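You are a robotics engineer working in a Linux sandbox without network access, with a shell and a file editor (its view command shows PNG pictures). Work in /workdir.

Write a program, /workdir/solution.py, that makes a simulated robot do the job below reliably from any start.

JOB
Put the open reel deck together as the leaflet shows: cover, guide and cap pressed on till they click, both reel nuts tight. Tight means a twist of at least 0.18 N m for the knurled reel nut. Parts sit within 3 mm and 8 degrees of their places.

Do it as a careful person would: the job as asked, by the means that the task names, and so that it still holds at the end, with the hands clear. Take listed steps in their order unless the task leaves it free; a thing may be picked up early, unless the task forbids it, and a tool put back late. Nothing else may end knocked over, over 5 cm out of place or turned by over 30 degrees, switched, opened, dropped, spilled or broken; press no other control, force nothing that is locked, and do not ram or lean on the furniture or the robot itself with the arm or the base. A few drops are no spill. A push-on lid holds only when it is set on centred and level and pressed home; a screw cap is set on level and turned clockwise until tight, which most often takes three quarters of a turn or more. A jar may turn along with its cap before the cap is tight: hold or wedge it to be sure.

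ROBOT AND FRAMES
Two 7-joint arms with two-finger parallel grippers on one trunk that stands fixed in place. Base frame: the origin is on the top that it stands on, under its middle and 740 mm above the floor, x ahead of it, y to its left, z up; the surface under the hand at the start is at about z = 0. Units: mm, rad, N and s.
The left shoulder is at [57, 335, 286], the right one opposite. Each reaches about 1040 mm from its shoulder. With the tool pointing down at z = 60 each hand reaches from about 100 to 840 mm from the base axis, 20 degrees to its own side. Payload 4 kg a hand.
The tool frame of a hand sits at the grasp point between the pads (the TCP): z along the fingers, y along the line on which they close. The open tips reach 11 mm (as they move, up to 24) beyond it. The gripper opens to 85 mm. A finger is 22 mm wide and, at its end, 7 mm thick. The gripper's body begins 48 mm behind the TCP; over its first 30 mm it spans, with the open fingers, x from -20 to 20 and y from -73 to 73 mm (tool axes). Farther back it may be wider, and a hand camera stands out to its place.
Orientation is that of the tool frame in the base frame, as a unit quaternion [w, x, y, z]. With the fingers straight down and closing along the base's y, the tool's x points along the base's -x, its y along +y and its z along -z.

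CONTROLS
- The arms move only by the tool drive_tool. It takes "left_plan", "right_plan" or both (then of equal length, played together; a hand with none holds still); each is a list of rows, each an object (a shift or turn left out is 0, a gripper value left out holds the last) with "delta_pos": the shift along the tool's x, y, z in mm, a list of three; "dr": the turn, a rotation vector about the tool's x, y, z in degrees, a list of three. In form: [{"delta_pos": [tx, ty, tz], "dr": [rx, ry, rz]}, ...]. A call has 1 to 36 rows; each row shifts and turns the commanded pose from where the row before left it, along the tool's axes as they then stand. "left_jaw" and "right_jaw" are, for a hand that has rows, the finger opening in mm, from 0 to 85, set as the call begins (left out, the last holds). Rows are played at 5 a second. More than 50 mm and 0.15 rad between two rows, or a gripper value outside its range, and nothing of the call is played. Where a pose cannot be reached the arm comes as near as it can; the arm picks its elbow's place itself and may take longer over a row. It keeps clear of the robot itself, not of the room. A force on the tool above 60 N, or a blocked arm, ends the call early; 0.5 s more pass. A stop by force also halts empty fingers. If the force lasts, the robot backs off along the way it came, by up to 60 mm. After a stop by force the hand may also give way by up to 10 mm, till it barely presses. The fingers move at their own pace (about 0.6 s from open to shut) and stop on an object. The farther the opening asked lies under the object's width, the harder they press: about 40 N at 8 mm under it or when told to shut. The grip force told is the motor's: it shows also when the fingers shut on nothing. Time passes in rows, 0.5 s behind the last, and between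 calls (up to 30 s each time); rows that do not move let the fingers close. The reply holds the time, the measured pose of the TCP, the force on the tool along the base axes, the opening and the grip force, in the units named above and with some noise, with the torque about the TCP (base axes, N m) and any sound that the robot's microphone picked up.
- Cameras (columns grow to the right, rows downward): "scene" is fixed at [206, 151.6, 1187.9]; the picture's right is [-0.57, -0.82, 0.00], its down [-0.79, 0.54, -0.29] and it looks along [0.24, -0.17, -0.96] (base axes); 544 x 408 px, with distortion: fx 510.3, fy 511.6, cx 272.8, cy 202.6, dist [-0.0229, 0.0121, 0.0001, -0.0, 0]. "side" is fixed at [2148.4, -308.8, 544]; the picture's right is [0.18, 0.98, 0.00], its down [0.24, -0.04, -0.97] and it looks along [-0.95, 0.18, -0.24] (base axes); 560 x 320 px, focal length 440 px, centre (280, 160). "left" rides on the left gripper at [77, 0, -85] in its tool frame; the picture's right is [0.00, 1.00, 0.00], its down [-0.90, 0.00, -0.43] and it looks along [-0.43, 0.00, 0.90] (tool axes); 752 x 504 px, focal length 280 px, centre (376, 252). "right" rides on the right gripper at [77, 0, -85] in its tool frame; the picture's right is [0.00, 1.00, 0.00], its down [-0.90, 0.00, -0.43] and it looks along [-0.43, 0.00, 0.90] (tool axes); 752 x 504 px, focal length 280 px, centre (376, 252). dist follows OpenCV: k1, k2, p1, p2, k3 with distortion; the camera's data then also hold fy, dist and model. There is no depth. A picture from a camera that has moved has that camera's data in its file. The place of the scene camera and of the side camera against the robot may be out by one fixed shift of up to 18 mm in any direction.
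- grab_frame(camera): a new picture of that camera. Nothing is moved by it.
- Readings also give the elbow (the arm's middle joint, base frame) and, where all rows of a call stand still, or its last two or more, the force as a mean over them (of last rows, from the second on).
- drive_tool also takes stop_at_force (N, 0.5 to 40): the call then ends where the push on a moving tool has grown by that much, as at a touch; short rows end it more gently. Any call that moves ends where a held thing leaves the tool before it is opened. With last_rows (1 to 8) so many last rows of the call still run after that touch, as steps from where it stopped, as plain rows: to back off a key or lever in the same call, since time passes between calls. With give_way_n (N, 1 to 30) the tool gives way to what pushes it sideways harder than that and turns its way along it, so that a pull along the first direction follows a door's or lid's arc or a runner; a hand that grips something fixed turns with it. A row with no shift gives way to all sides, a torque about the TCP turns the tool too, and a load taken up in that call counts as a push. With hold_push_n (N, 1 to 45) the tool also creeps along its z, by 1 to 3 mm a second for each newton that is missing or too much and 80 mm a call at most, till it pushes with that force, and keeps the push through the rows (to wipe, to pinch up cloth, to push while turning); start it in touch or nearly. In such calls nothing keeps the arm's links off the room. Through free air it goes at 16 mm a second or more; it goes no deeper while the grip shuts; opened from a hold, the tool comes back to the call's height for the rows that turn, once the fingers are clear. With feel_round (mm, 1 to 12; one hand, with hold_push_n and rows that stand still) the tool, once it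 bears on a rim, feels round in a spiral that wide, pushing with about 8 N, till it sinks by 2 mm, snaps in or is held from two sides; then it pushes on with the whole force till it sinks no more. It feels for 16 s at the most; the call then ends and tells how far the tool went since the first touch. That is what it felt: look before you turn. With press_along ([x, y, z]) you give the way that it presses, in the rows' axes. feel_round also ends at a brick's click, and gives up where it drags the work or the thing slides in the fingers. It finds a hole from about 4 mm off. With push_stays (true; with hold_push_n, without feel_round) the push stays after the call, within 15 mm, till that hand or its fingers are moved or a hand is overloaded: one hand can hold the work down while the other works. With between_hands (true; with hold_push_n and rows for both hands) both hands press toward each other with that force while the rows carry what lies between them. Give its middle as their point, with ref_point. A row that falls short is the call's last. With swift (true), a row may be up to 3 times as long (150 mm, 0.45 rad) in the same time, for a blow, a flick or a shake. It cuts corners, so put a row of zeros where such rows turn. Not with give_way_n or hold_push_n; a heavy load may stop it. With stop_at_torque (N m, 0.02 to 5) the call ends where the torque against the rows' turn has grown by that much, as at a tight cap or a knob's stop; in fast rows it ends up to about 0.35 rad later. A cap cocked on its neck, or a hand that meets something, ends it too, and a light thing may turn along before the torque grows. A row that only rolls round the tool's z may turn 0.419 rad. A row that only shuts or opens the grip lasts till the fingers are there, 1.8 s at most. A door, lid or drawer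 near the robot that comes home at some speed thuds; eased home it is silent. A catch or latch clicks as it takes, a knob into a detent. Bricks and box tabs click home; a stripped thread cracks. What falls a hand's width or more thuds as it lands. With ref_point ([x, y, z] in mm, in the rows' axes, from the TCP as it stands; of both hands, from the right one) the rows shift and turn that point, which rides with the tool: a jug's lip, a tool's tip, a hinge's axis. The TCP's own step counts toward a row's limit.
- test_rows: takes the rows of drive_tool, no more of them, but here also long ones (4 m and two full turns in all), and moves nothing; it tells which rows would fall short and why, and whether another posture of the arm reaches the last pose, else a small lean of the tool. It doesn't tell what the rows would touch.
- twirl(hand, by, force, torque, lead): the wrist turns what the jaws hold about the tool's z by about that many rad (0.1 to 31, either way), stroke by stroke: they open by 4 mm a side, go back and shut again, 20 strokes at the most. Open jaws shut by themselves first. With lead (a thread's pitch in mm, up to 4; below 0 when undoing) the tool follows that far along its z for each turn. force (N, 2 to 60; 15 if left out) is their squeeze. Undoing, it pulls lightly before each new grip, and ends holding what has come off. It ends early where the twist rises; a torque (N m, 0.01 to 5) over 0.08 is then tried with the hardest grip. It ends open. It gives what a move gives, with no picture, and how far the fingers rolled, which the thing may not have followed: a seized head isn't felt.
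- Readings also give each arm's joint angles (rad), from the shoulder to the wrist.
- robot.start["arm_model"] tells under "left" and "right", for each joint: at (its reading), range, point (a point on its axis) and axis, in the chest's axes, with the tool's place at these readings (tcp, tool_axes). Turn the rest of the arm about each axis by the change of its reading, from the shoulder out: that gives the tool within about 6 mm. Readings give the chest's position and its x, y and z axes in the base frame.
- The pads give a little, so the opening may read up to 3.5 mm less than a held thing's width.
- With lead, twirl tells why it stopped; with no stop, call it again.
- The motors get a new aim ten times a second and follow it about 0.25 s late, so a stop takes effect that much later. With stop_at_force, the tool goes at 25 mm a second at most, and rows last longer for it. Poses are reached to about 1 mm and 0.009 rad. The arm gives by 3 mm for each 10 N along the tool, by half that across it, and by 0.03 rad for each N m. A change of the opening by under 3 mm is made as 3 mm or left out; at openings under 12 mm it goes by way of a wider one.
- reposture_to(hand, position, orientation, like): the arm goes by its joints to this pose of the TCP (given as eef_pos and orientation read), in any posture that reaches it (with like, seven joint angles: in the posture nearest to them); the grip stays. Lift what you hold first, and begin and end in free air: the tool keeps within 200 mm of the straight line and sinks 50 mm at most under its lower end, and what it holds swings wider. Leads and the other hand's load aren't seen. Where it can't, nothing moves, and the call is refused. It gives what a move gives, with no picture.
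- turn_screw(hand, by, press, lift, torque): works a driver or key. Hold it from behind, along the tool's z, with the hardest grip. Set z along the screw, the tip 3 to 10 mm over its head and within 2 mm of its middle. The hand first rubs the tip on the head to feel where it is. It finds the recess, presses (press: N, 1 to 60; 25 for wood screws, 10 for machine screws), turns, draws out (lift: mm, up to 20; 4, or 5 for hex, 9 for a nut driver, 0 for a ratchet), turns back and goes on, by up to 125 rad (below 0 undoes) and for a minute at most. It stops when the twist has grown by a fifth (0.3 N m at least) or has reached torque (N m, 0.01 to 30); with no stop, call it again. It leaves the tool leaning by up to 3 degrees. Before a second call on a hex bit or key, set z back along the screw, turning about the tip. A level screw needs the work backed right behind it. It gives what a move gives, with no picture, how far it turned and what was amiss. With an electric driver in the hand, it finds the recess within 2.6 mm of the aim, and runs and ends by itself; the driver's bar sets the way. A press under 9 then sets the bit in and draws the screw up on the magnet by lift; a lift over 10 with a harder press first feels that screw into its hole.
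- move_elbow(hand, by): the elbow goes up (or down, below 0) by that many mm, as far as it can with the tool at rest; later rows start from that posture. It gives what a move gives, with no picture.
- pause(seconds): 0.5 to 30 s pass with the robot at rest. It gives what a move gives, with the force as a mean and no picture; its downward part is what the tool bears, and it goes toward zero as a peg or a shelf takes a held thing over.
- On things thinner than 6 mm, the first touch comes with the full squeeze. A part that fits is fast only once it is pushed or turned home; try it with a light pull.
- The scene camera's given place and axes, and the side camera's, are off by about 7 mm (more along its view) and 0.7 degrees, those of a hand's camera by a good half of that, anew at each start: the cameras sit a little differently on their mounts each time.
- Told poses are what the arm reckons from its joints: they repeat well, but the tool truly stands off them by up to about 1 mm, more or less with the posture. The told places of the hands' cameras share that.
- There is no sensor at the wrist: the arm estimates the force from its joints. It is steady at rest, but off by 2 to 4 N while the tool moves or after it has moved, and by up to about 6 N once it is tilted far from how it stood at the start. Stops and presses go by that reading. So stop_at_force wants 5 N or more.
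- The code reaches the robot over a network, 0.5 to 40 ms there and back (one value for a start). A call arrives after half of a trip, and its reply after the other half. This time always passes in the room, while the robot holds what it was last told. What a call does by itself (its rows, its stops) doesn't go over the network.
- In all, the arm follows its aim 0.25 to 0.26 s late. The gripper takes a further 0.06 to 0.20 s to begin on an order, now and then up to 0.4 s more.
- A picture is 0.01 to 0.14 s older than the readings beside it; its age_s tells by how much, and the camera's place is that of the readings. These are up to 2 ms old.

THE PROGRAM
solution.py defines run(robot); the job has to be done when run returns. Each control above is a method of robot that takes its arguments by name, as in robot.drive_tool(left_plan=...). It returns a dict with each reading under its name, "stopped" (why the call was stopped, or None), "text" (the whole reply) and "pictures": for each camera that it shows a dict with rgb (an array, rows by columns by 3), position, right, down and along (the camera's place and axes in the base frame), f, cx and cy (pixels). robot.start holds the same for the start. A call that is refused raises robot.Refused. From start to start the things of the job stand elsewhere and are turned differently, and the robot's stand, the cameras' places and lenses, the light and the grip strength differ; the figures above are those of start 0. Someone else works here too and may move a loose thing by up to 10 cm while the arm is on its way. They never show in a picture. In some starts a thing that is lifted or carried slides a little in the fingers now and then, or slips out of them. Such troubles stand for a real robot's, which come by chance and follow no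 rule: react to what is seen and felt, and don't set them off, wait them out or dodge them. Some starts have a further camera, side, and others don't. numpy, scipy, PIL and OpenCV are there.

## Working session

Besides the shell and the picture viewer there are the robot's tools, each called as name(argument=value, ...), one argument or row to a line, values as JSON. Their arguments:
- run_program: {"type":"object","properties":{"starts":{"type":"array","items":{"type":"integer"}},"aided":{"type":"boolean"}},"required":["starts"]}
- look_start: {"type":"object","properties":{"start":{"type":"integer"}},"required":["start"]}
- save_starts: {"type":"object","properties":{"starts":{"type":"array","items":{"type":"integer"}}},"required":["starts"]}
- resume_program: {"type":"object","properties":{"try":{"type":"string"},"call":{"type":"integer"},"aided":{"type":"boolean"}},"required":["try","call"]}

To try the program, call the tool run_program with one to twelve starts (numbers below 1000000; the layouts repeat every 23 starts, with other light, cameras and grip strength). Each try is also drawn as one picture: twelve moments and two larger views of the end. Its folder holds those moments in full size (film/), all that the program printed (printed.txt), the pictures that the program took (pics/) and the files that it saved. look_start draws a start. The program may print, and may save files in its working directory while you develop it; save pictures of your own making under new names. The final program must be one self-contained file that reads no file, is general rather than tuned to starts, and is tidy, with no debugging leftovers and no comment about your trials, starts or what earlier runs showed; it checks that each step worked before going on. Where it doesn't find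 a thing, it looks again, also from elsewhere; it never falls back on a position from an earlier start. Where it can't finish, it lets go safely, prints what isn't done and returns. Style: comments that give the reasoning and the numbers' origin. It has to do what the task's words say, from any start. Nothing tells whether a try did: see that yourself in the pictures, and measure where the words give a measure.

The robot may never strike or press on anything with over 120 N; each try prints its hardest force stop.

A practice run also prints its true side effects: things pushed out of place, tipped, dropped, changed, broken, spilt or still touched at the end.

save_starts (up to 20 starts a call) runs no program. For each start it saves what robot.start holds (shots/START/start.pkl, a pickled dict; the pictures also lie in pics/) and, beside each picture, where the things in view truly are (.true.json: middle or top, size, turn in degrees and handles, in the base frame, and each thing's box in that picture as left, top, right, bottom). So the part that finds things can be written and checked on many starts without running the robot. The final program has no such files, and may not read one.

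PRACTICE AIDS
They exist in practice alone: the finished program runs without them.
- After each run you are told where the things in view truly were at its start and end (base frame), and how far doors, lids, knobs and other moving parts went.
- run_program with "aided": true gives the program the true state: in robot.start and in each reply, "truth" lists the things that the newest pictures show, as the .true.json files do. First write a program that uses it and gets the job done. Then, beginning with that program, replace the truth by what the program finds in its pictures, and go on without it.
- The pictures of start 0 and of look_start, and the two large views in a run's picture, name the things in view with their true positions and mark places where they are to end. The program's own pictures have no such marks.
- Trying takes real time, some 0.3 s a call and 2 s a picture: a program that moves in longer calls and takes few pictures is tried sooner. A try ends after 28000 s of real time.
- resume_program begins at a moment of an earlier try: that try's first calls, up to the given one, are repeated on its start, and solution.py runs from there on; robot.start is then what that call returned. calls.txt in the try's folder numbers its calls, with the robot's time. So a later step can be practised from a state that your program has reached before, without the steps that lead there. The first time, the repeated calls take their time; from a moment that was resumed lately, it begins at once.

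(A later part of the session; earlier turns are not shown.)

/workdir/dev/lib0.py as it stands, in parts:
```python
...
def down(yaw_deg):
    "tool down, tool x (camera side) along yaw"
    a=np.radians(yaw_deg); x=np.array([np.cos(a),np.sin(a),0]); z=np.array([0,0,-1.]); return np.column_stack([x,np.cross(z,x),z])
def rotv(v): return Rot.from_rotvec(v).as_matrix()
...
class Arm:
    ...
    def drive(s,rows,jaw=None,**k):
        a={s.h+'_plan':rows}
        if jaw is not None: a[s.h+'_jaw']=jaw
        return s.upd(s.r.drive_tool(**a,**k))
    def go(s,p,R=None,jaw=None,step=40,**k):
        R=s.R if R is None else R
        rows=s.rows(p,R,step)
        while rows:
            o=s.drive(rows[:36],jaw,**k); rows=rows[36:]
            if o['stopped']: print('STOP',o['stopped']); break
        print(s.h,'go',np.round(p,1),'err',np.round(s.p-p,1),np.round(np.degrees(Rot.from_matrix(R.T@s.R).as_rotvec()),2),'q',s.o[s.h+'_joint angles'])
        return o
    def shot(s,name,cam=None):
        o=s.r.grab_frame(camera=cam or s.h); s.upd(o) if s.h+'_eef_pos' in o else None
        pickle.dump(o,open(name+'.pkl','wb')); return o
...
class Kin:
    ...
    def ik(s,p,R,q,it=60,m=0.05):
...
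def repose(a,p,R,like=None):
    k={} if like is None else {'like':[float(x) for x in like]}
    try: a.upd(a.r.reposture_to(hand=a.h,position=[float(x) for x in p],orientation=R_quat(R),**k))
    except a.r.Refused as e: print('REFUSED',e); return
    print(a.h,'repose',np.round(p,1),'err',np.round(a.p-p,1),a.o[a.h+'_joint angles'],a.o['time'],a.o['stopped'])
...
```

run_program(
  starts=[2],
  aided=true,
)

```text
start 2: the program ran to its end; ended at 27 s after 26 calls; force stops 0; side effects: none; picture: runs/004_start2/film.png
truly, at the start (base frame, mm): open reel deck middle [465.0, 3.0, 53.0], turned 44.0 degrees; reel platter middle [313.0, -191.0, 16.0], turned 88.0 degrees; silver tape reel middle [195.0, -171.0, 50.0], turned 25.0 degrees; reel platter middle [871.0, 291.0, 7.0], turned 100.0 degrees; empty red reel middle [654.0, 279.0, 50.0], turned 65.0 degrees; rubber pinch roller middle [631.0, 175.0, 16.0], turned -170.0 degrees; knurled reel nut middle [474.0, -233.0, 9.0], turned 110.0 degrees; knurled reel nut middle [584.0, 342.0, 9.0], turned 19.0 degrees; roller cap middle [232.0, -339.0, 16.0], turned 135.0 degrees; brass tape guide middle [281.0, -429.0, 9.0], turned -169.0 degrees; head cover middle [810.0, 140.0, 21.0], turned -156.0 degrees; reel deck leaflet middle [237.0, 260.0, 133.0], turned 49.0 degrees; reel board middle [248.0, -224.0, 27.0], turned 45.0 degrees
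truly, at the end (base frame, mm): open reel deck middle [465.0, 3.0, 53.0], turned 44.0 degrees; reel platter middle [313.0, -191.0, 16.0], turned 88.0 degrees; silver tape reel middle [195.0, -171.0, 50.0], turned 25.0 degrees; reel platter middle [871.0, 291.0, 7.0], turned 100.0 degrees; empty red reel middle [654.0, 279.0, 50.0], turned 65.0 degrees; rubber pinch roller middle [631.0, 175.0, 16.0], turned -170.0 degrees; knurled reel nut middle [474.0, -233.0, 9.0], turned 110.0 degrees; knurled reel nut middle [584.0, 342.0, 9.0], turned 19.0 degrees; roller cap middle [232.0, -339.0, 16.0], turned 135.0 degrees; brass tape guide middle [281.0, -429.0, 9.0], turned -169.0 degrees; head cover middle [810.0, 140.0, 21.0], turned -156.0 degrees; reel board middle [248.0, -224.0, 27.0], turned 45.0 degrees; reel deck leaflet middle [237.0, 260.0, 133.0], turned 49.0 degrees; roller board middle [707.0, 226.0, 27.0], turned 45.0 degrees; red synth plug middle [53.0, -202.0, 7.0], turned 45.0 degrees
ik [ 0.5   0.34 -0.04  1.15  0.01  1.66  0.17] 4.3034749806120153e-07
left repose [450 100 400] err [-0.5  0.2 -0.3] [0.497, 0.337, -0.047, 1.15, 0.012, 1.653, 0.173] 7.2 None
left go [307.8 198.4 288.2] err [0.4 1.1 0.4] [ 0.05  0.21 -0.13] q [0.461, 0.086, -0.059, 1.847, 0.038, 1.37, 0.182]
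left go [166.3 175.7 281.1] err [0.  1.  0.2] [ 0.55 -0.21  0.34] q [0.618, -0.126, -0.258, 2.072, -0.051, 1.36, -0.134]
left go [310.6 341.8 281.1] err [-0.4 -0.5 -0.7] [-0.46  0.15 -0.09] q [0.276, -0.003, 0.213, 1.969, 0.096, 1.314, 0.62]
left go [358.6 300.  217.5] err [-0.1 -0.3 -1. ] [ 0.11 -0.3  -0.14] q [0.326, 0.199, 0.166, 1.97, 0.065, 1.121, 0.52]
left go [214.3 134.  217.5] err [-0.5  0.4  0.2] [ 0.19 -0.09 -0.15] q [0.749, 0.108, -0.136, 2.079, -0.01, 1.124, -0.164]
left go [323.8 184.5 168. ] err [ 0.8  0.2 -0.2] [-0.09  0.14 -0.02] q [0.559, 0.295, 0.04, 2.032, 0.023, 0.977, 0.182]
left go [450 100 380] err [-0.6  0.   0.9] [0.04 0.11 0.26] q [0.538, 0.333, 0.012, 1.216, -0.005, 1.592, 0.281]
left go [442.1  26.7 220.2] err [ 0.3 -0.8  0.2] [-0.36 -0.23  0.12] q [0.552, 0.267, -0.079, 1.962, -0.131, 0.487, 0.284]
left go [372.7 -16.6 135. ] err [ 0.7  0.2 -1. ] [ 0.35  0.23 -0.2 ] q [0.857, 0.559, 0.031, 1.7, -0.014, 0.881, -0.023]
left go [487.8  94.5 135. ] err [-0.9 -0.2 -1. ] [-0.47  0.07 -0.2 ] q [0.511, 0.597, 0.023, 1.623, -0.024, 0.922, 0.321]
left go [557.3  22.6 135. ] err [-0.1 -0.5 -0.2] [-0.03 -0.36  0.16] q [0.567, 0.801, 0.028, 1.211, -0.021, 1.136, 0.269]
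left go [499.7 -33.  135. ] err [ 0.8  0.7 -0.5] [0.54 0.39 0.01] q [0.707, 0.759, 0.03, 1.295, -0.014, 1.079, 0.124]
left go [449.4 -81.6 135. ] err [-0.4 -0.8  0.7] [-0.09 -0.21 -0.1 ] q [0.822, 0.757, 0.021, 1.295, -0.019, 1.093, 0.003]
```

```bash
cd /workdir && cat > dev/vw.py <<'EOF'
import pickle,sys,cv2,numpy as np
def load(f):
    o=pickle.load(open(f,'rb')); return list(o['pictures'].values())[0]
def mont(ims,cols,out):
    h=max(i.shape[0] for i in ims); w=max(i.shape[1] for i in ims); rows=(len(ims)+cols-1)//cols
    M=np.zeros((h*rows,w*cols,3),np.uint8)
    for k,i in enumerate(ims):
        if i.ndim==2: i=np.dstack([i]*3)
        M[h*(k//cols):h*(k//cols)+i.shape[0],w*(k%cols):w*(k%cols)+i.shape[1]]=i
    cv2.imwrite(out,M[...,::-1])
EOF
python3 -c "
import sys; sys.path.insert(0,'dev')
from vw import *
r='runs/004_start2/'
mont([cv2.resize(np.rot90(load(r+'leaf%d.pkl'%i)['rgb'],2)[130:,100:650],None,fx=1.6,fy=1.6,interpolation=cv2.INTER_CUBIC) for i in (1,2,4,3,5,0)],2,'v/a.png')
mont([np.rot90(load(r+'deck%d.pkl'%i)['rgb'],2) for i in range(6)],2,'v/b.png')
"
```

```text
(no output)
```

View /workdir/v/a.png

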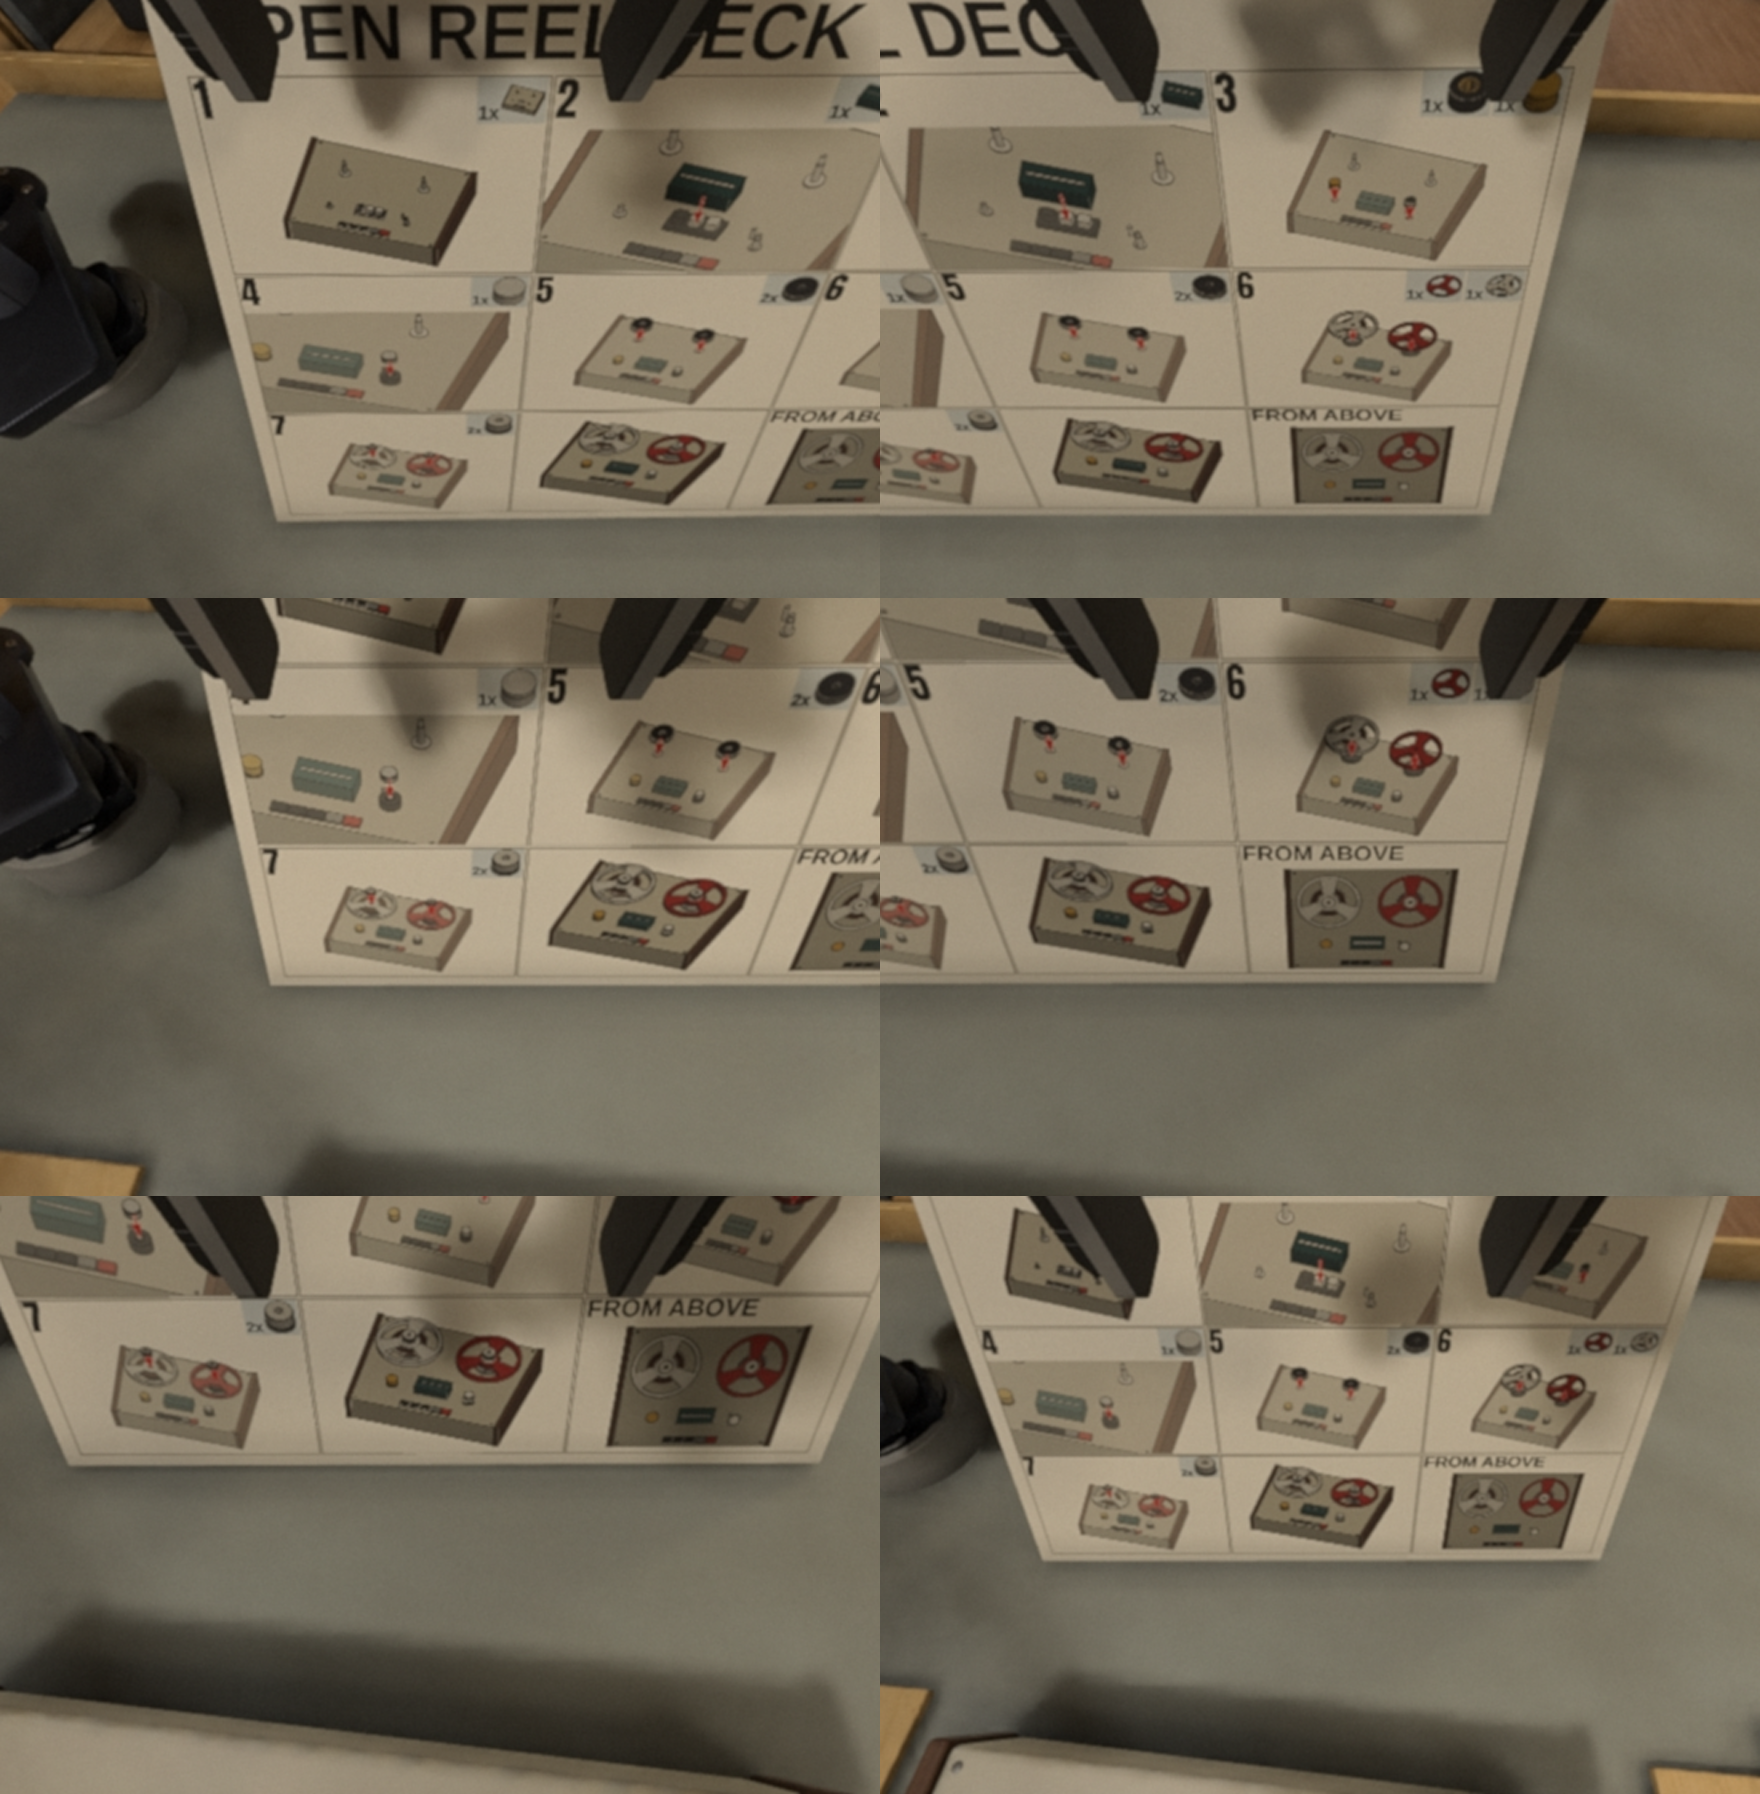

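View /workdir/v/b.png

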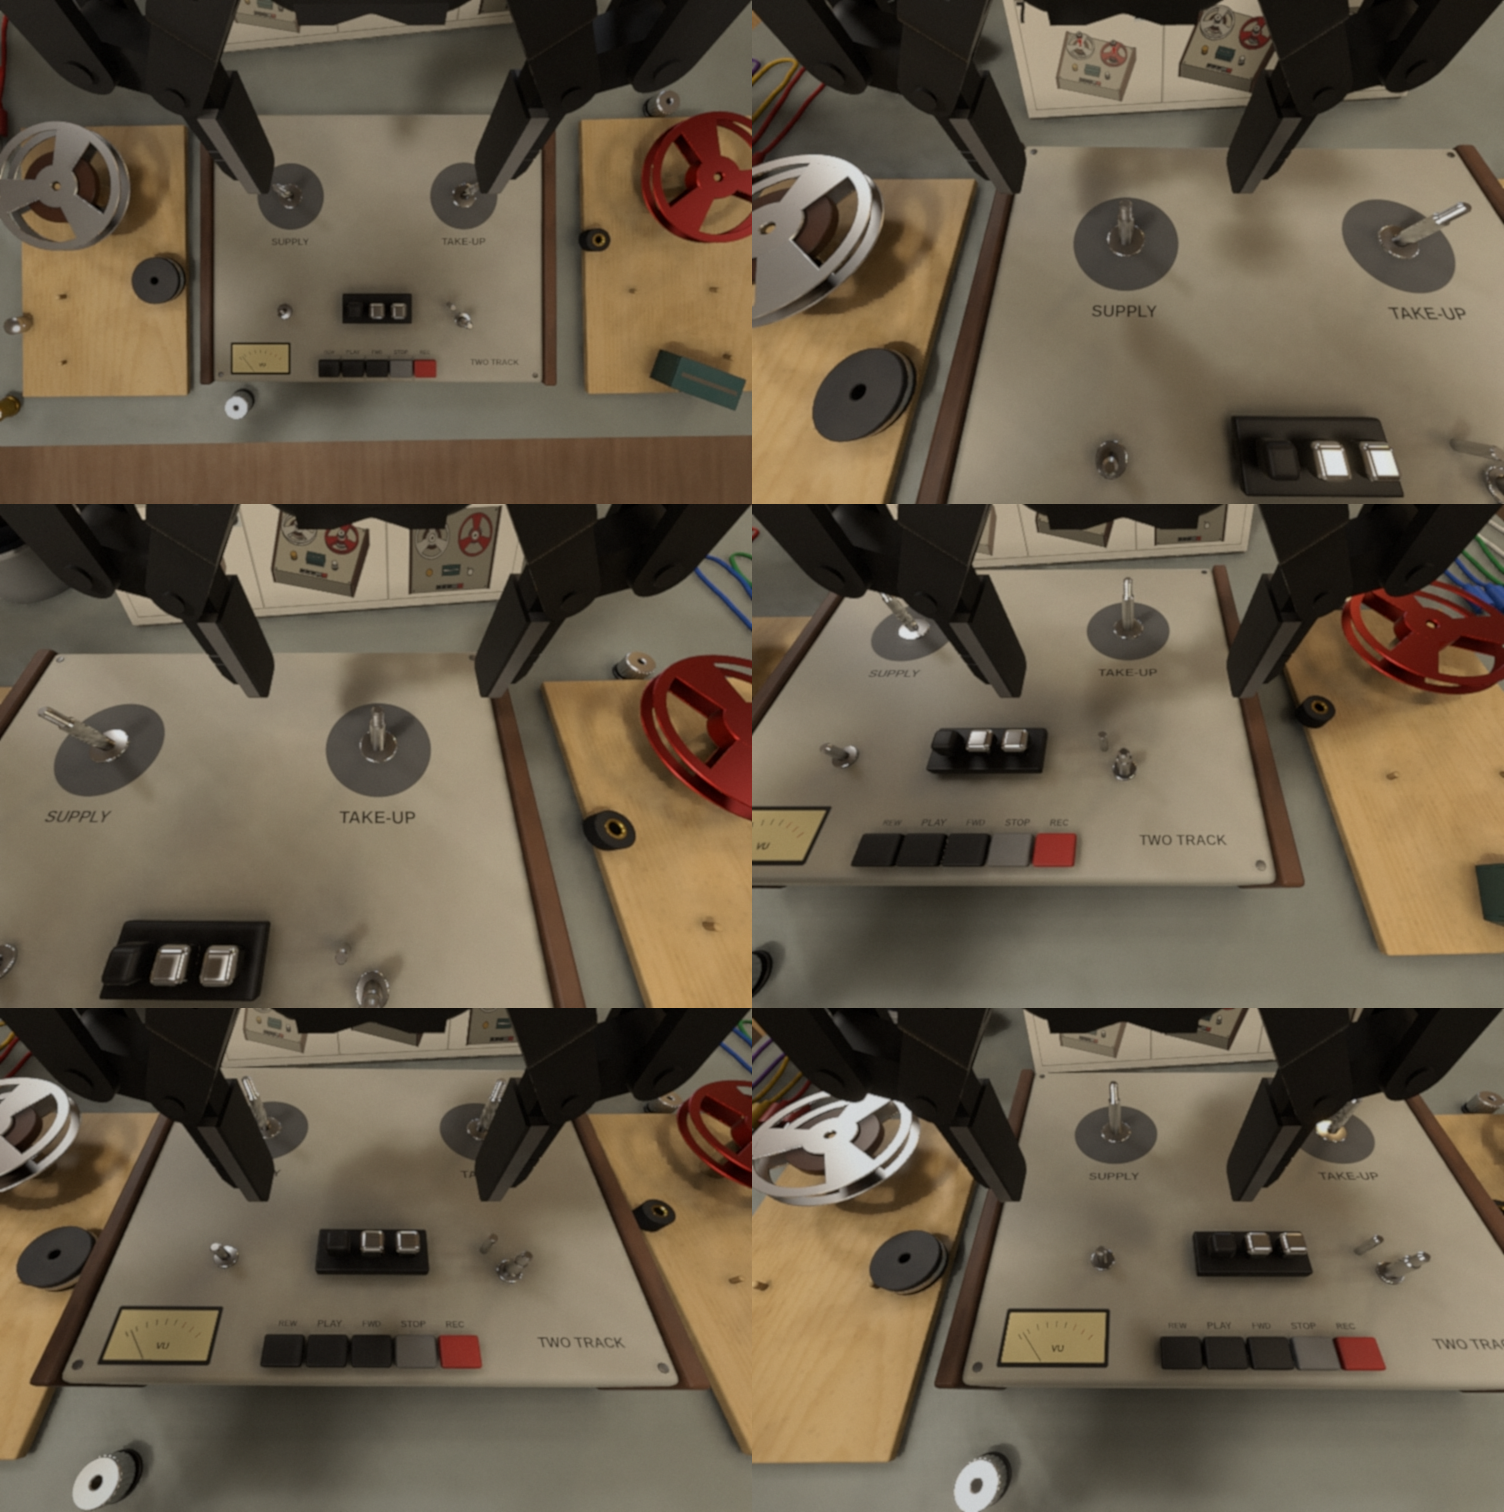

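save_starts(
  starts=[23,46,29,52,37,60,38,43,1000,99999],
)

```text
shots/23: start.pkl, pics/000_scene.true.json, pics/000_right.true.json, pics/000_left.true.json, pics/000_side.true.json
shots/46: start.pkl, pics/000_scene.true.json, pics/000_right.true.json, pics/000_left.true.json, pics/000_side.true.json
shots/29: start.pkl, pics/000_scene.true.json, pics/000_right.true.json, pics/000_left.true.json, pics/000_side.true.json
shots/52: start.pkl, pics/000_scene.true.json, pics/000_right.true.json, pics/000_left.true.json, pics/000_side.true.json
shots/37: start.pkl, pics/000_scene.true.json, pics/000_right.true.json, pics/000_left.true.json, pics/000_side.true.json
shots/60: start.pkl, pics/000_scene.true.json, pics/000_right.true.json, pics/000_left.true.json, pics/000_side.true.json
shots/38: start.pkl, pics/000_scene.true.json, pics/000_right.true.json, pics/000_left.true.json, pics/000_side.true.json
shots/43: start.pkl, pics/000_scene.true.json, pics/000_right.true.json, pics/000_left.true.json, pics/000_side.true.json
shots/1000: start.pkl, pics/000_scene.true.json, pics/000_right.true.json, pics/000_left.true.json, pics/000_side.true.json
shots/99999: start.pkl, pics/000_scene.true.json, pics/000_right.true.json, pics/000_left.true.json, pics/000_side.true.json
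```

```bash
cd /workdir && cat > dev/truth.py <<'EOF'
import json,glob
def truth(s):
    T={}
    for f in glob.glob(f'/workdir/shots/{s}/pics/*.true.json'):
        for t in json.load(open(f))['things']: T[(t['name'],tuple(t['centre']))]=t
    return [t for k,t in sorted(T.items())]
EOF
python3 -c "
import sys,pickle; sys.path.insert(0,'dev')
from truth import *
for s in [0,23,46,6,29,52,14,37,60,15,38,11,1000,18,99999]:
    d=pickle.load(open(f'shots/{s}/start.pkl','rb'))
    print(s,s%23,list(d['pictures']),d['left_eef_pos'],d['pictures']['scene']['position'],[(t['name'][:5],t['centre'],t['tilt']) for t in truth(s) if t['name'] in ('open reel deck','brass tape guide','roller cap')])
"
```

```text
0 0 ['scene', 'right', 'left', 'side'] [421.4, 636.6, 286.7] [ 206.   151.6 1187.9] [('brass', [161.0, -346.0, 9.0], 0), ('open ', [507.0, 26.0, 53.0], 0), ('rolle', [242.0, -339.0, 7.0], 0)]
23 0 ['scene', 'right', 'left', 'side'] [420.7, 636.1, 281.8] [ 298.5  151.2 1206. ] [('brass', [161.0, -346.0, 9.0], 0), ('open ', [507.0, 26.0, 53.0], 0), ('rolle', [242.0, -339.0, 7.0], 0)]
46 0 ['scene', 'right', 'left', 'side'] [421.9, 637.1, 321.0] [ 554.5 -351.7 1138.9] [('brass', [161.0, -346.0, 9.0], 0), ('open ', [507.0, 26.0, 53.0], 0), ('rolle', [242.0, -339.0, 7.0], 0)]
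6 6 ['scene', 'right', 'left', 'side'] [440.7, 131.4, 287.6] [ 712.5 -168.4 1120.3] [('brass', [403.0, -183.0, 12.0], 90), ('open ', [482.0, 22.0, 53.0], 0), ('rolle', [326.0, -384.0, 16.0], 0)]
29 6 ['scene', 'right', 'left', 'side'] [422.1, 636.4, 339.9] [ 511.2  -48.9 1217.3] [('brass', [403.0, -183.0, 12.0], 90), ('open ', [482.0, 22.0, 53.0], 0), ('rolle', [326.0, -384.0, 16.0], 0)]
52 6 ['scene', 'right', 'left', 'side'] [419.2, 190.8, 315.9] [ 982.1  -67.1 1429. ] [('brass', [404.0, -183.0, 12.0], 90), ('open ', [482.0, 22.0, 53.0], 0), ('rolle', [326.0, -384.0, 16.0], 0)]
14 14 ['scene', 'right', 'left', 'side'] [439.8, 134.4, 329.5] [ 424.6  120.4 1139.7] [('brass', [240.0, -254.0, 18.0], 0), ('open ', [477.0, 18.0, 53.0], 0), ('rolle', [154.0, -296.0, 7.0], 180)]
37 14 ['scene', 'right', 'left', 'side'] [413.4, 644.9, 282.4] [ 271.3   51.5 1194.5] [('brass', [240.0, -254.0, 18.0], 0), ('open ', [477.0, 18.0, 53.0], 0), ('rolle', [154.0, -296.0, 7.0], 180)]
60 14 ['scene', 'right', 'left', 'side'] [427.5, 170.4, 320.4] [ 271.7  -21.5 1124.4] [('brass', [240.0, -254.0, 18.0], 0), ('open ', [477.0, 18.0, 53.0], 0), ('rolle', [154.0, -296.0, 7.0], 180)]
15 15 ['scene', 'right', 'left', 'side'] [436.7, 143.8, 292.0] [ 771.    -6.8 1120. ] [('brass', [790.0, -370.0, 9.0], 0), ('open ', [477.0, -18.0, 53.0], 0), ('rolle', [864.0, -146.0, 16.0], 0)]
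38 15 ['scene', 'right', 'left', 'side'] [434.6, 149.8, 273.3] [ 430.3 -156.2 1120.6] [('brass', [790.0, -370.0, 9.0], 0), ('open ', [477.0, -18.0, 53.0], 0), ('rolle', [864.0, -146.0, 16.0], 0)]
11 11 ['scene', 'right', 'left', 'side'] [440.6, 611.8, 272.8] [ 805.1 -116.3 1166.6] [('brass', [253.0, -403.0, 9.0], 0), ('open ', [474.0, -2.0, 53.0], 0), ('rolle', [289.0, -426.0, 7.0], 0)]
1000 11 ['scene', 'right', 'left', 'side'] [446.2, 113.0, 277.5] [ 805.9 -172.9 1115.9] [('brass', [253.0, -403.0, 9.0], 0), ('open ', [474.0, -2.0, 53.0], 0), ('rolle', [289.0, -426.0, 7.0], 0)]
18 18 ['scene', 'right', 'left', 'side'] [425.1, 632.3, 329.2] [ 552.5 -469.4 1486.6] [('brass', [380.0, -164.0, 12.0], 89), ('open ', [496.0, 20.0, 53.0], 0), ('rolle', [244.0, -306.0, 16.0], 0)]
99999 18 ['scene', 'right', 'left', 'side'] [328.1, 553.6, 376.4] [ 235.4  184.3 1230.3] [('brass', [380.0, -164.0, 12.0], 89), ('open ', [496.0, 20.0, 53.0], 0), ('rolle', [244.0, -306.0, 16.0], 0)]
```

```bash
cd /workdir && cat >> dev/lib0.py <<'EOF'
SH={'left':np.array([60,330.,286]),'right':np.array([60,-330.,286])}
def seed(h,p):
    d=np.array(p)-SH[h]; az=np.arctan2(d[1],d[0]); return np.array([-az if h=='left' else az,0.5,0,1.4,0,1.2,0])
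def outyaw(h,p):
    d=np.array(p)-SH[h]; return np.degrees(np.arctan2(d[1],d[0]))
def to(a,K,p,Rt,sd=None):
    q,e=K.ik(np.array(p,float),Rt,seed(a.h,p) if sd is None else sd)
    if e>1e-3: print('ik fail',q.round(2),e)
    repose(a,p,Rt,q); return q
def frame(z,x):
    z=np.array(z,float); z/=np.linalg.norm(z); x=np.array(x,float); x=x-z*(x@z); x/=np.linalg.norm(x); return np.column_stack([x,np.cross(z,x),z])
def brief(a): 
    o=a.o; print('   ',a.h,'p',a.p,'F',o[a.h+'_ft_force'],'T',o[a.h+'_ft_torque'],'w',o[a.h+'_width'],'g',o[a.h+'_grip_force'],'t',o['time'],'|',o['stopped'],'|',[l for l in o['text'].split('\n') if not l.startswith(('left_','right_','chest','time'))])
STILL=[{'delta_pos':[0,0,0]}]
EOF
cat > dev/e1.py <<'EOF'
def run(robot):
    st=robot.start
    L=Arm(robot,'left'); R=Arm(robot,'right'); KL=Kin(st,'left'); KR=Kin(st,'right')
    Z=np.array([0,0,1.])
    def show(H,V,KV,items,sg):
        P=np.array([520,0,300.])
        vz=np.array([0.5,-sg*0.866,0])   # viewer's tool axis
        Rv=frame(vz,Z); pv=P-Rv@np.array([70,0,5.])
        to(V,KV,pv-vz*120,Rv)
        for name,c,yaw,zg in items:
            c=np.array(c,float); yaw=outyaw(H.h,c) if yaw is None else yaw
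            Rg=down(yaw); H.go([c[0],c[1],200],Rg,jaw=85); H.go([c[0],c[1],zg+50],Rg); H.shot(name+'_pre')
            H.go([c[0],c[1],zg],Rg,step=15,jaw=70 if name=='platter' else 52); H.drive(STILL,jaw=0); brief(H); H.shot(name+'_grip')
            H.go([c[0],c[1],200],Rg); H.shot(name+'_held')
            yv=np.degrees(np.arctan2(vz[1],vz[0]))
            R0=down(yv if name!='cover' else yv)
            H.go([P[0],P[1]-sg*60,P[2]],R0); H.go(P,R0); V.go(pv,Rv); V.shot(name+'_v0')
            ax=np.cross(vz,Z)
            for k,t in enumerate((35,70)):
                H.go(P,rotv(-ax*np.radians(t))@R0); V.shot(name+'_v%d'%(k+1))
            H.go(P,R0)
            V.go(pv-vz*120,Rv)
            H.go([c[0],c[1],200],Rg); H.go([c[0],c[1],zg+20],Rg); H.go([c[0],c[1],zg+0.5],Rg,step=8); H.drive(STILL,jaw=70 if name=='platter' else 52); H.go([c[0],c[1],200],Rg)
    to(R,KR,[400,-300,300],down(0))
    show(R,L,KL,[('guide',[253,-403,9],None,24),('cap',[289,-426,7],30,23),('platter',[341,-318,16],None,30)],1)
    L.go([550,250,330],down(0)); 
    show(L,R,KR,[('cover',[594,195,21],-10,36),('roller',[661,372,16],-5,32),('nut',[735,207,18],None,33)],-1)
EOF
cat dev/lib0.py dev/e1.py > solution.py
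```

```text
(no output)
```

run_program(
  starts=[11],
  aided=true,
)

```text
start 11: the program ran to its end; ended at 212 s after 142 calls; force stops 0; side effects: none; picture: runs/006_start11/film.png
truly, at the start (base frame, mm): open reel deck middle [474.0, -2.0, 53.0], turned 42.0 degrees; reel platter middle [341.0, -318.0, 16.0], turned 74.0 degrees; silver tape reel middle [206.0, -148.0, 50.0], turned 24.0 degrees; reel platter middle [834.0, 284.0, 7.0], turned 69.0 degrees; empty red reel middle [644.0, 277.0, 50.0], turned 64.0 degrees; rubber pinch roller middle [661.0, 372.0, 16.0], turned -28.0 degrees; knurled reel nut middle [204.0, -245.0, 18.0], turned 5.0 degrees; knurled reel nut middle [735.0, 207.0, 18.0], turned -38.0 degrees; roller cap middle [289.0, -426.0, 7.0], turned 132.0 degrees; brass tape guide middle [253.0, -403.0, 9.0], turned 157.0 degrees; head cover middle [594.0, 195.0, 21.0], turned 170.0 degrees; blue synth lead middle [624.0, 533.0, 2.0]; green synth lead middle [656.0, 566.0, 2.0]; white synth lead middle [689.0, 598.0, 2.0]; reel board middle [258.0, -202.0, 27.0], turned 44.0 degrees; blue synth plug middle [697.0, 442.0, 7.0], turned 45.0 degrees
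truly, at the end (base frame, mm): open reel deck middle [474.0, -2.0, 53.0], turned 42.0 degrees; reel platter middle [341.0, -319.0, 16.0], turned 78.0 degrees; silver tape reel middle [206.0, -148.0, 50.0], turned 24.0 degrees; reel platter middle [834.0, 284.0, 7.0], turned 69.0 degrees; empty red reel middle [600.0, 260.0, 40.0], turned 60.0 degrees; rubber pinch roller middle [661.0, 372.0, 16.0], turned -23.0 degrees; knurled reel nut middle [204.0, -245.0, 18.0], turned 5.0 degrees; knurled reel nut middle [647.0, 146.0, 18.0], turned 1.0 degrees; roller cap middle [289.0, -427.0, 7.0], turned 135.0 degrees; brass tape guide middle [252.0, -407.0, 12.0], turned 80.0 degrees; head cover middle [587.0, 182.0, 19.0], turned 168.0 degrees; roller board middle [696.0, 223.0, 27.0], turned 44.0 degrees; blue synth plug middle [697.0, 442.0, 7.0], turned 45.0 degrees; reel board middle [258.0, -202.0, 27.0], turned 44.0 degrees; blue synth plug middle [715.0, 460.0, 7.0], turned 45.0 degrees; green synth plug middle [729.0, 475.0, 7.0], turned 45.0 degrees
0.002]
left go [661. 372.  52.] err [-0.5  0.8  0.1] [-0.12 -0.11 -0.3 ] q [-0.23, 0.97, -0.326, 1.203, 0.314, 1.019, -0.047]
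left go [661.  372.   32.5] err [ 0.6 -0.4  0.6] [-0.21  0.35  0.16] q [-0.229, 0.995, -0.321, 1.22, 0.321, 0.97, -0.045]
left go [661. 372. 200.] err [ 0.2 -0.4  0.1] [ 0.22 -0.12 -0.3 ] q [-0.23, 0.819, -0.374, 1.012, 0.279, 1.356, -0.01]
left go [735. 207. 200.] err [-0.5 -0.4  0.3] [0.01 0.11 0.34] q [0.122, 1.101, -0.332, 0.393, 0.297, 1.663, -0.061]
left go [735. 207.  83.] err [-0.4  0.2 -0.7] [ 0.09 -0.24 -0.11] q [0.082, 1.159, -0.356, 0.66, 0.333, 1.361, -0.124]
left go [735. 207.  33.] err [ 0.6 -0.1 -0.4] [ 0.01  0.11 -0.23] q [0.079, 1.206, -0.342, 0.717, 0.337, 1.253, -0.136]
    left p [735.4 206.8  33.1] F [-0.8, 1.7, 1.9] T [-0.4, 0.04, -0.24] w 26.1 g 39.1 t 190.2 | None | ["left joints allow a turn about the tool's z of: [3.316, -3.142]", 'hardest press of base, trunk or arm so far: 61 N', 'stops so far: 3']
left go [735. 207. 200.] err [-0.4 -0.7 -0.2] [-0.03 -0.34  0.46] q [0.127, 1.114, -0.333, 0.365, 0.298, 1.684, -0.056]
STOP stopped in row 6 (left hand): the held thing left the tool; the commanded pose is now the measured one
left go [520.  60. 300.] err [ 96.   66.1 -45. ] [-0.07  0.36 31.51] q [0.23, 0.744, -0.283, 0.956, 0.195, 1.461, -0.96]
left go [520.   0. 300.] err [0.3 0.4 0.6] [ 0.14  0.21 -0.16] q [0.546, 0.651, -0.162, 0.963, 0.101, 1.536, -1.731]
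right go [517.5  -4.3 230. ] err [0.3 0.  0.2] [0.09 0.   0.  ] q [-0.635, 1.735, -1.429, 2.279, 0.215, -0.607, 1.571]
left go [520.   0. 300.] err [-0.5 -0.4 -0.4] [ 0.18 -0.3   0.3 ] q [0.136, 0.723, -0.372, 1.058, -0.372, 1.47, -1.417]
left go [520.   0. 300.] err [0.  0.3 0.5] [-0.17 -0.01  0.04] q [-0.133, 0.979, -0.592, 1.126, -0.695, 1.508, -1.175]
left go [520.   0. 300.] err [ 0.6  0.1 -1. ] [-0.26 -0.02 -0.1 ] q [0.546, 0.649, -0.162, 0.97, 0.099, 1.524, -1.728]
right go [ 457.5 -108.3  230. ] err [-0.6 -0.3  0.4] [0.09 0.   0.  ] q [-1.016, 1.738, -1.363, 2.475, 0.258, -0.429, 1.58]
left go [735. 207. 200.] err [-0.7 -1.   0.5] [ 0.08 -0.35  0.23] q [0.12, 1.119, -0.4, 0.361, 0.361, 1.691, -0.073]
left go [735. 207.  53.] err [0.4 0.  0.5] [ 0.24  0.09 -0.11] q [0.073, 1.187, -0.374, 0.7, 0.361, 1.297, -0.141]
left go [735.  207.   33.5] err [0.3 0.  0.1] [-0.34  0.03 -0.11] q [0.068, 1.211, -0.372, 0.714, 0.358, 1.26, -0.14]
left go [735. 207. 200.] err [-0.5 -0.4 -0.4] [ 0.11 -0.01 -0.11] q [0.12, 1.107, -0.358, 0.386, 0.321, 1.67, -0.075]
```

```bash
cd /workdir; grep -v "^left go\|^right go" runs/006_start11/printed.txt | cut -c1-330; grep -B1 -A1 STOP runs/006_start11/printed.txt | cut -c1-200
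python3 -c "
import sys; sys.path.insert(0,'dev')
from vw import *
r='runs/006_start11/'
ims=[]
for n in ['guide','cap','platter','cover','roller','nut']:
    for v in ['v0','v1','v2']:
        ims.append(cv2.resize(np.rot90(load(r+n+'_'+v+'.pkl')['rgb'],0)[30:250,226:526],None,fx=1.5,fy=1.5,interpolation=cv2.INTER_CUBIC))
mont(ims,3,'v/a.png')
"
```

```text
right repose [ 400 -300  300] err [ 0.1  0.  -0.2] [0.122, 0.099, 0.038, 1.778, 0.0, 1.264, -0.08] 7.6 None
left repose [457.5 108.3 230. ] err [  5.3 -49.4 -24.9] [-0.843, 1.431, -1.342, 2.3, 0.195, -0.199, 1.477] 21.4 stopped (left hand): the arm was blocked (forearm on something outside); the commanded pose is now the measured one
    right p [ 256.  -404.    80.9] F [-0.6, -1.2, 0.9] T [0.17, 0.0, -0.03] w 0.0 g 26.0 t 32.0 | None | ["right joints allow a turn about the tool's z of: [4.712, -2.094]", 'the left forearm leant on something, up to 7 N', 'hardest press of base, trunk or arm so far: 61 N', 'stops so far: 1']
STOP stopped in row 3 (left hand): the arm was blocked (forearm on something outside); the commanded pose is now the measured one
STOP stopped in row 2 (left hand): the arm was blocked (forearm on something outside); the commanded pose is now the measured one
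    right p [ 289.4 -425.9   24.3] F [-1.8, 1.4, 4.7] T [-0.05, -0.08, -0.1] w 18.9 g 38.7 t 60.6 | None | ["right joints allow a turn about the tool's z of: [2.443, -3.84]", 'hardest press of base, trunk or arm so far: 61 N', 'stops so far: 3']
    right p [ 341.2 -317.9   30.1] F [-1.0, 0.2, 0.7] T [-0.02, -0.04, -0.09] w 50.7 g 38.5 t 89.7 | None | ["right joints allow a turn about the tool's z of: [4.363, -4.538]", 'hardest press of base, trunk or arm so far: 61 N', 'stops so far: 3']
right repose [ 457.5 -108.3  230. ] err [-0.2  0.1 -0.4] [-1.016, 1.744, -1.363, 2.473, 0.251, -0.426, 1.587] 126.2 None
    left p [593.9 195.2  35.7] F [-0.7, 0.1, 1.4] T [-0.08, -0.13, -0.01] w 35.1 g 38.7 t 131.8 | None | ["left joints allow a turn about the tool's z of: [3.84, -3.665]", 'hardest press of base, trunk or arm so far: 61 N', 'stops so far: 3']
    left p [662.2 370.8  33.1] F [0.9, 0.1, 2.9] T [-0.29, 0.19, -0.14] w 25.5 g 38.3 t 160.2 | None | ["left joints allow a turn about the tool's z of: [3.491, -3.665]", 'hardest press of base, trunk or arm so far: 61 N', 'stops so far: 3']
    left p [735.4 206.8  33.1] F [-0.8, 1.7, 1.9] T [-0.4, 0.04, -0.24] w 26.1 g 39.1 t 190.2 | None | ["left joints allow a turn about the tool's z of: [3.316, -3.142]", 'hardest press of base, trunk or arm so far: 61 N', 'stops so far: 3']
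STOP stopped in row 6 (left hand): the held thing left the tool; the commanded pose is now the measured one
right go [520.   0. 300.] err [0.6 0.7 0.3] [ 0.14 -0.21  0.16] q [-2.077, -1.028, -1.47, 0.946, -1.168, 1.953, -1.063]
STOP stopped in row 3 (left hand): the arm was blocked (forearm on something outside); the commanded pose is now the measured one
left go [517.5   4.3 230. ] err [-37.3  43.9 -10.8] [-8.71 -9.38  6.97] q [-0.805, 1.466, -1.361, 2.3, 0.209, -0.3, 1.471]
--
right go [520.   0. 300.] err [-0.5  0.5  0.7] [ 0.1  -0.06 -0.1 ] q [-2.136, -0.812, -2.033, 0.949, -0.717, 1.707, -1.225]
STOP stopped in row 2 (left hand): the arm was blocked (forearm on something outside); the commanded pose is now the measured one
left go [457.5 108.3 230. ] err [ 20.8 -54.4  -5.4] [-7.74 -8.16  6.82] q [-0.824, 1.482, -1.368, 2.321, 0.222, -0.323, 1.475]
--
left go [735. 207. 200.] err [-0.4 -0.7 -0.2] [-0.03 -0.34  0.46] q [0.127, 1.114, -0.333, 0.365, 0.298, 1.684, -0.056]
STOP stopped in row 6 (left hand): the held thing left the tool; the commanded pose is now the measured one
left go [520.  60. 300.] err [ 96.   66.1 -45. ] [-0.07  0.36 31.51] q [0.23, 0.744, -0.283, 0.956, 0.195, 1.461, -0.96]
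```

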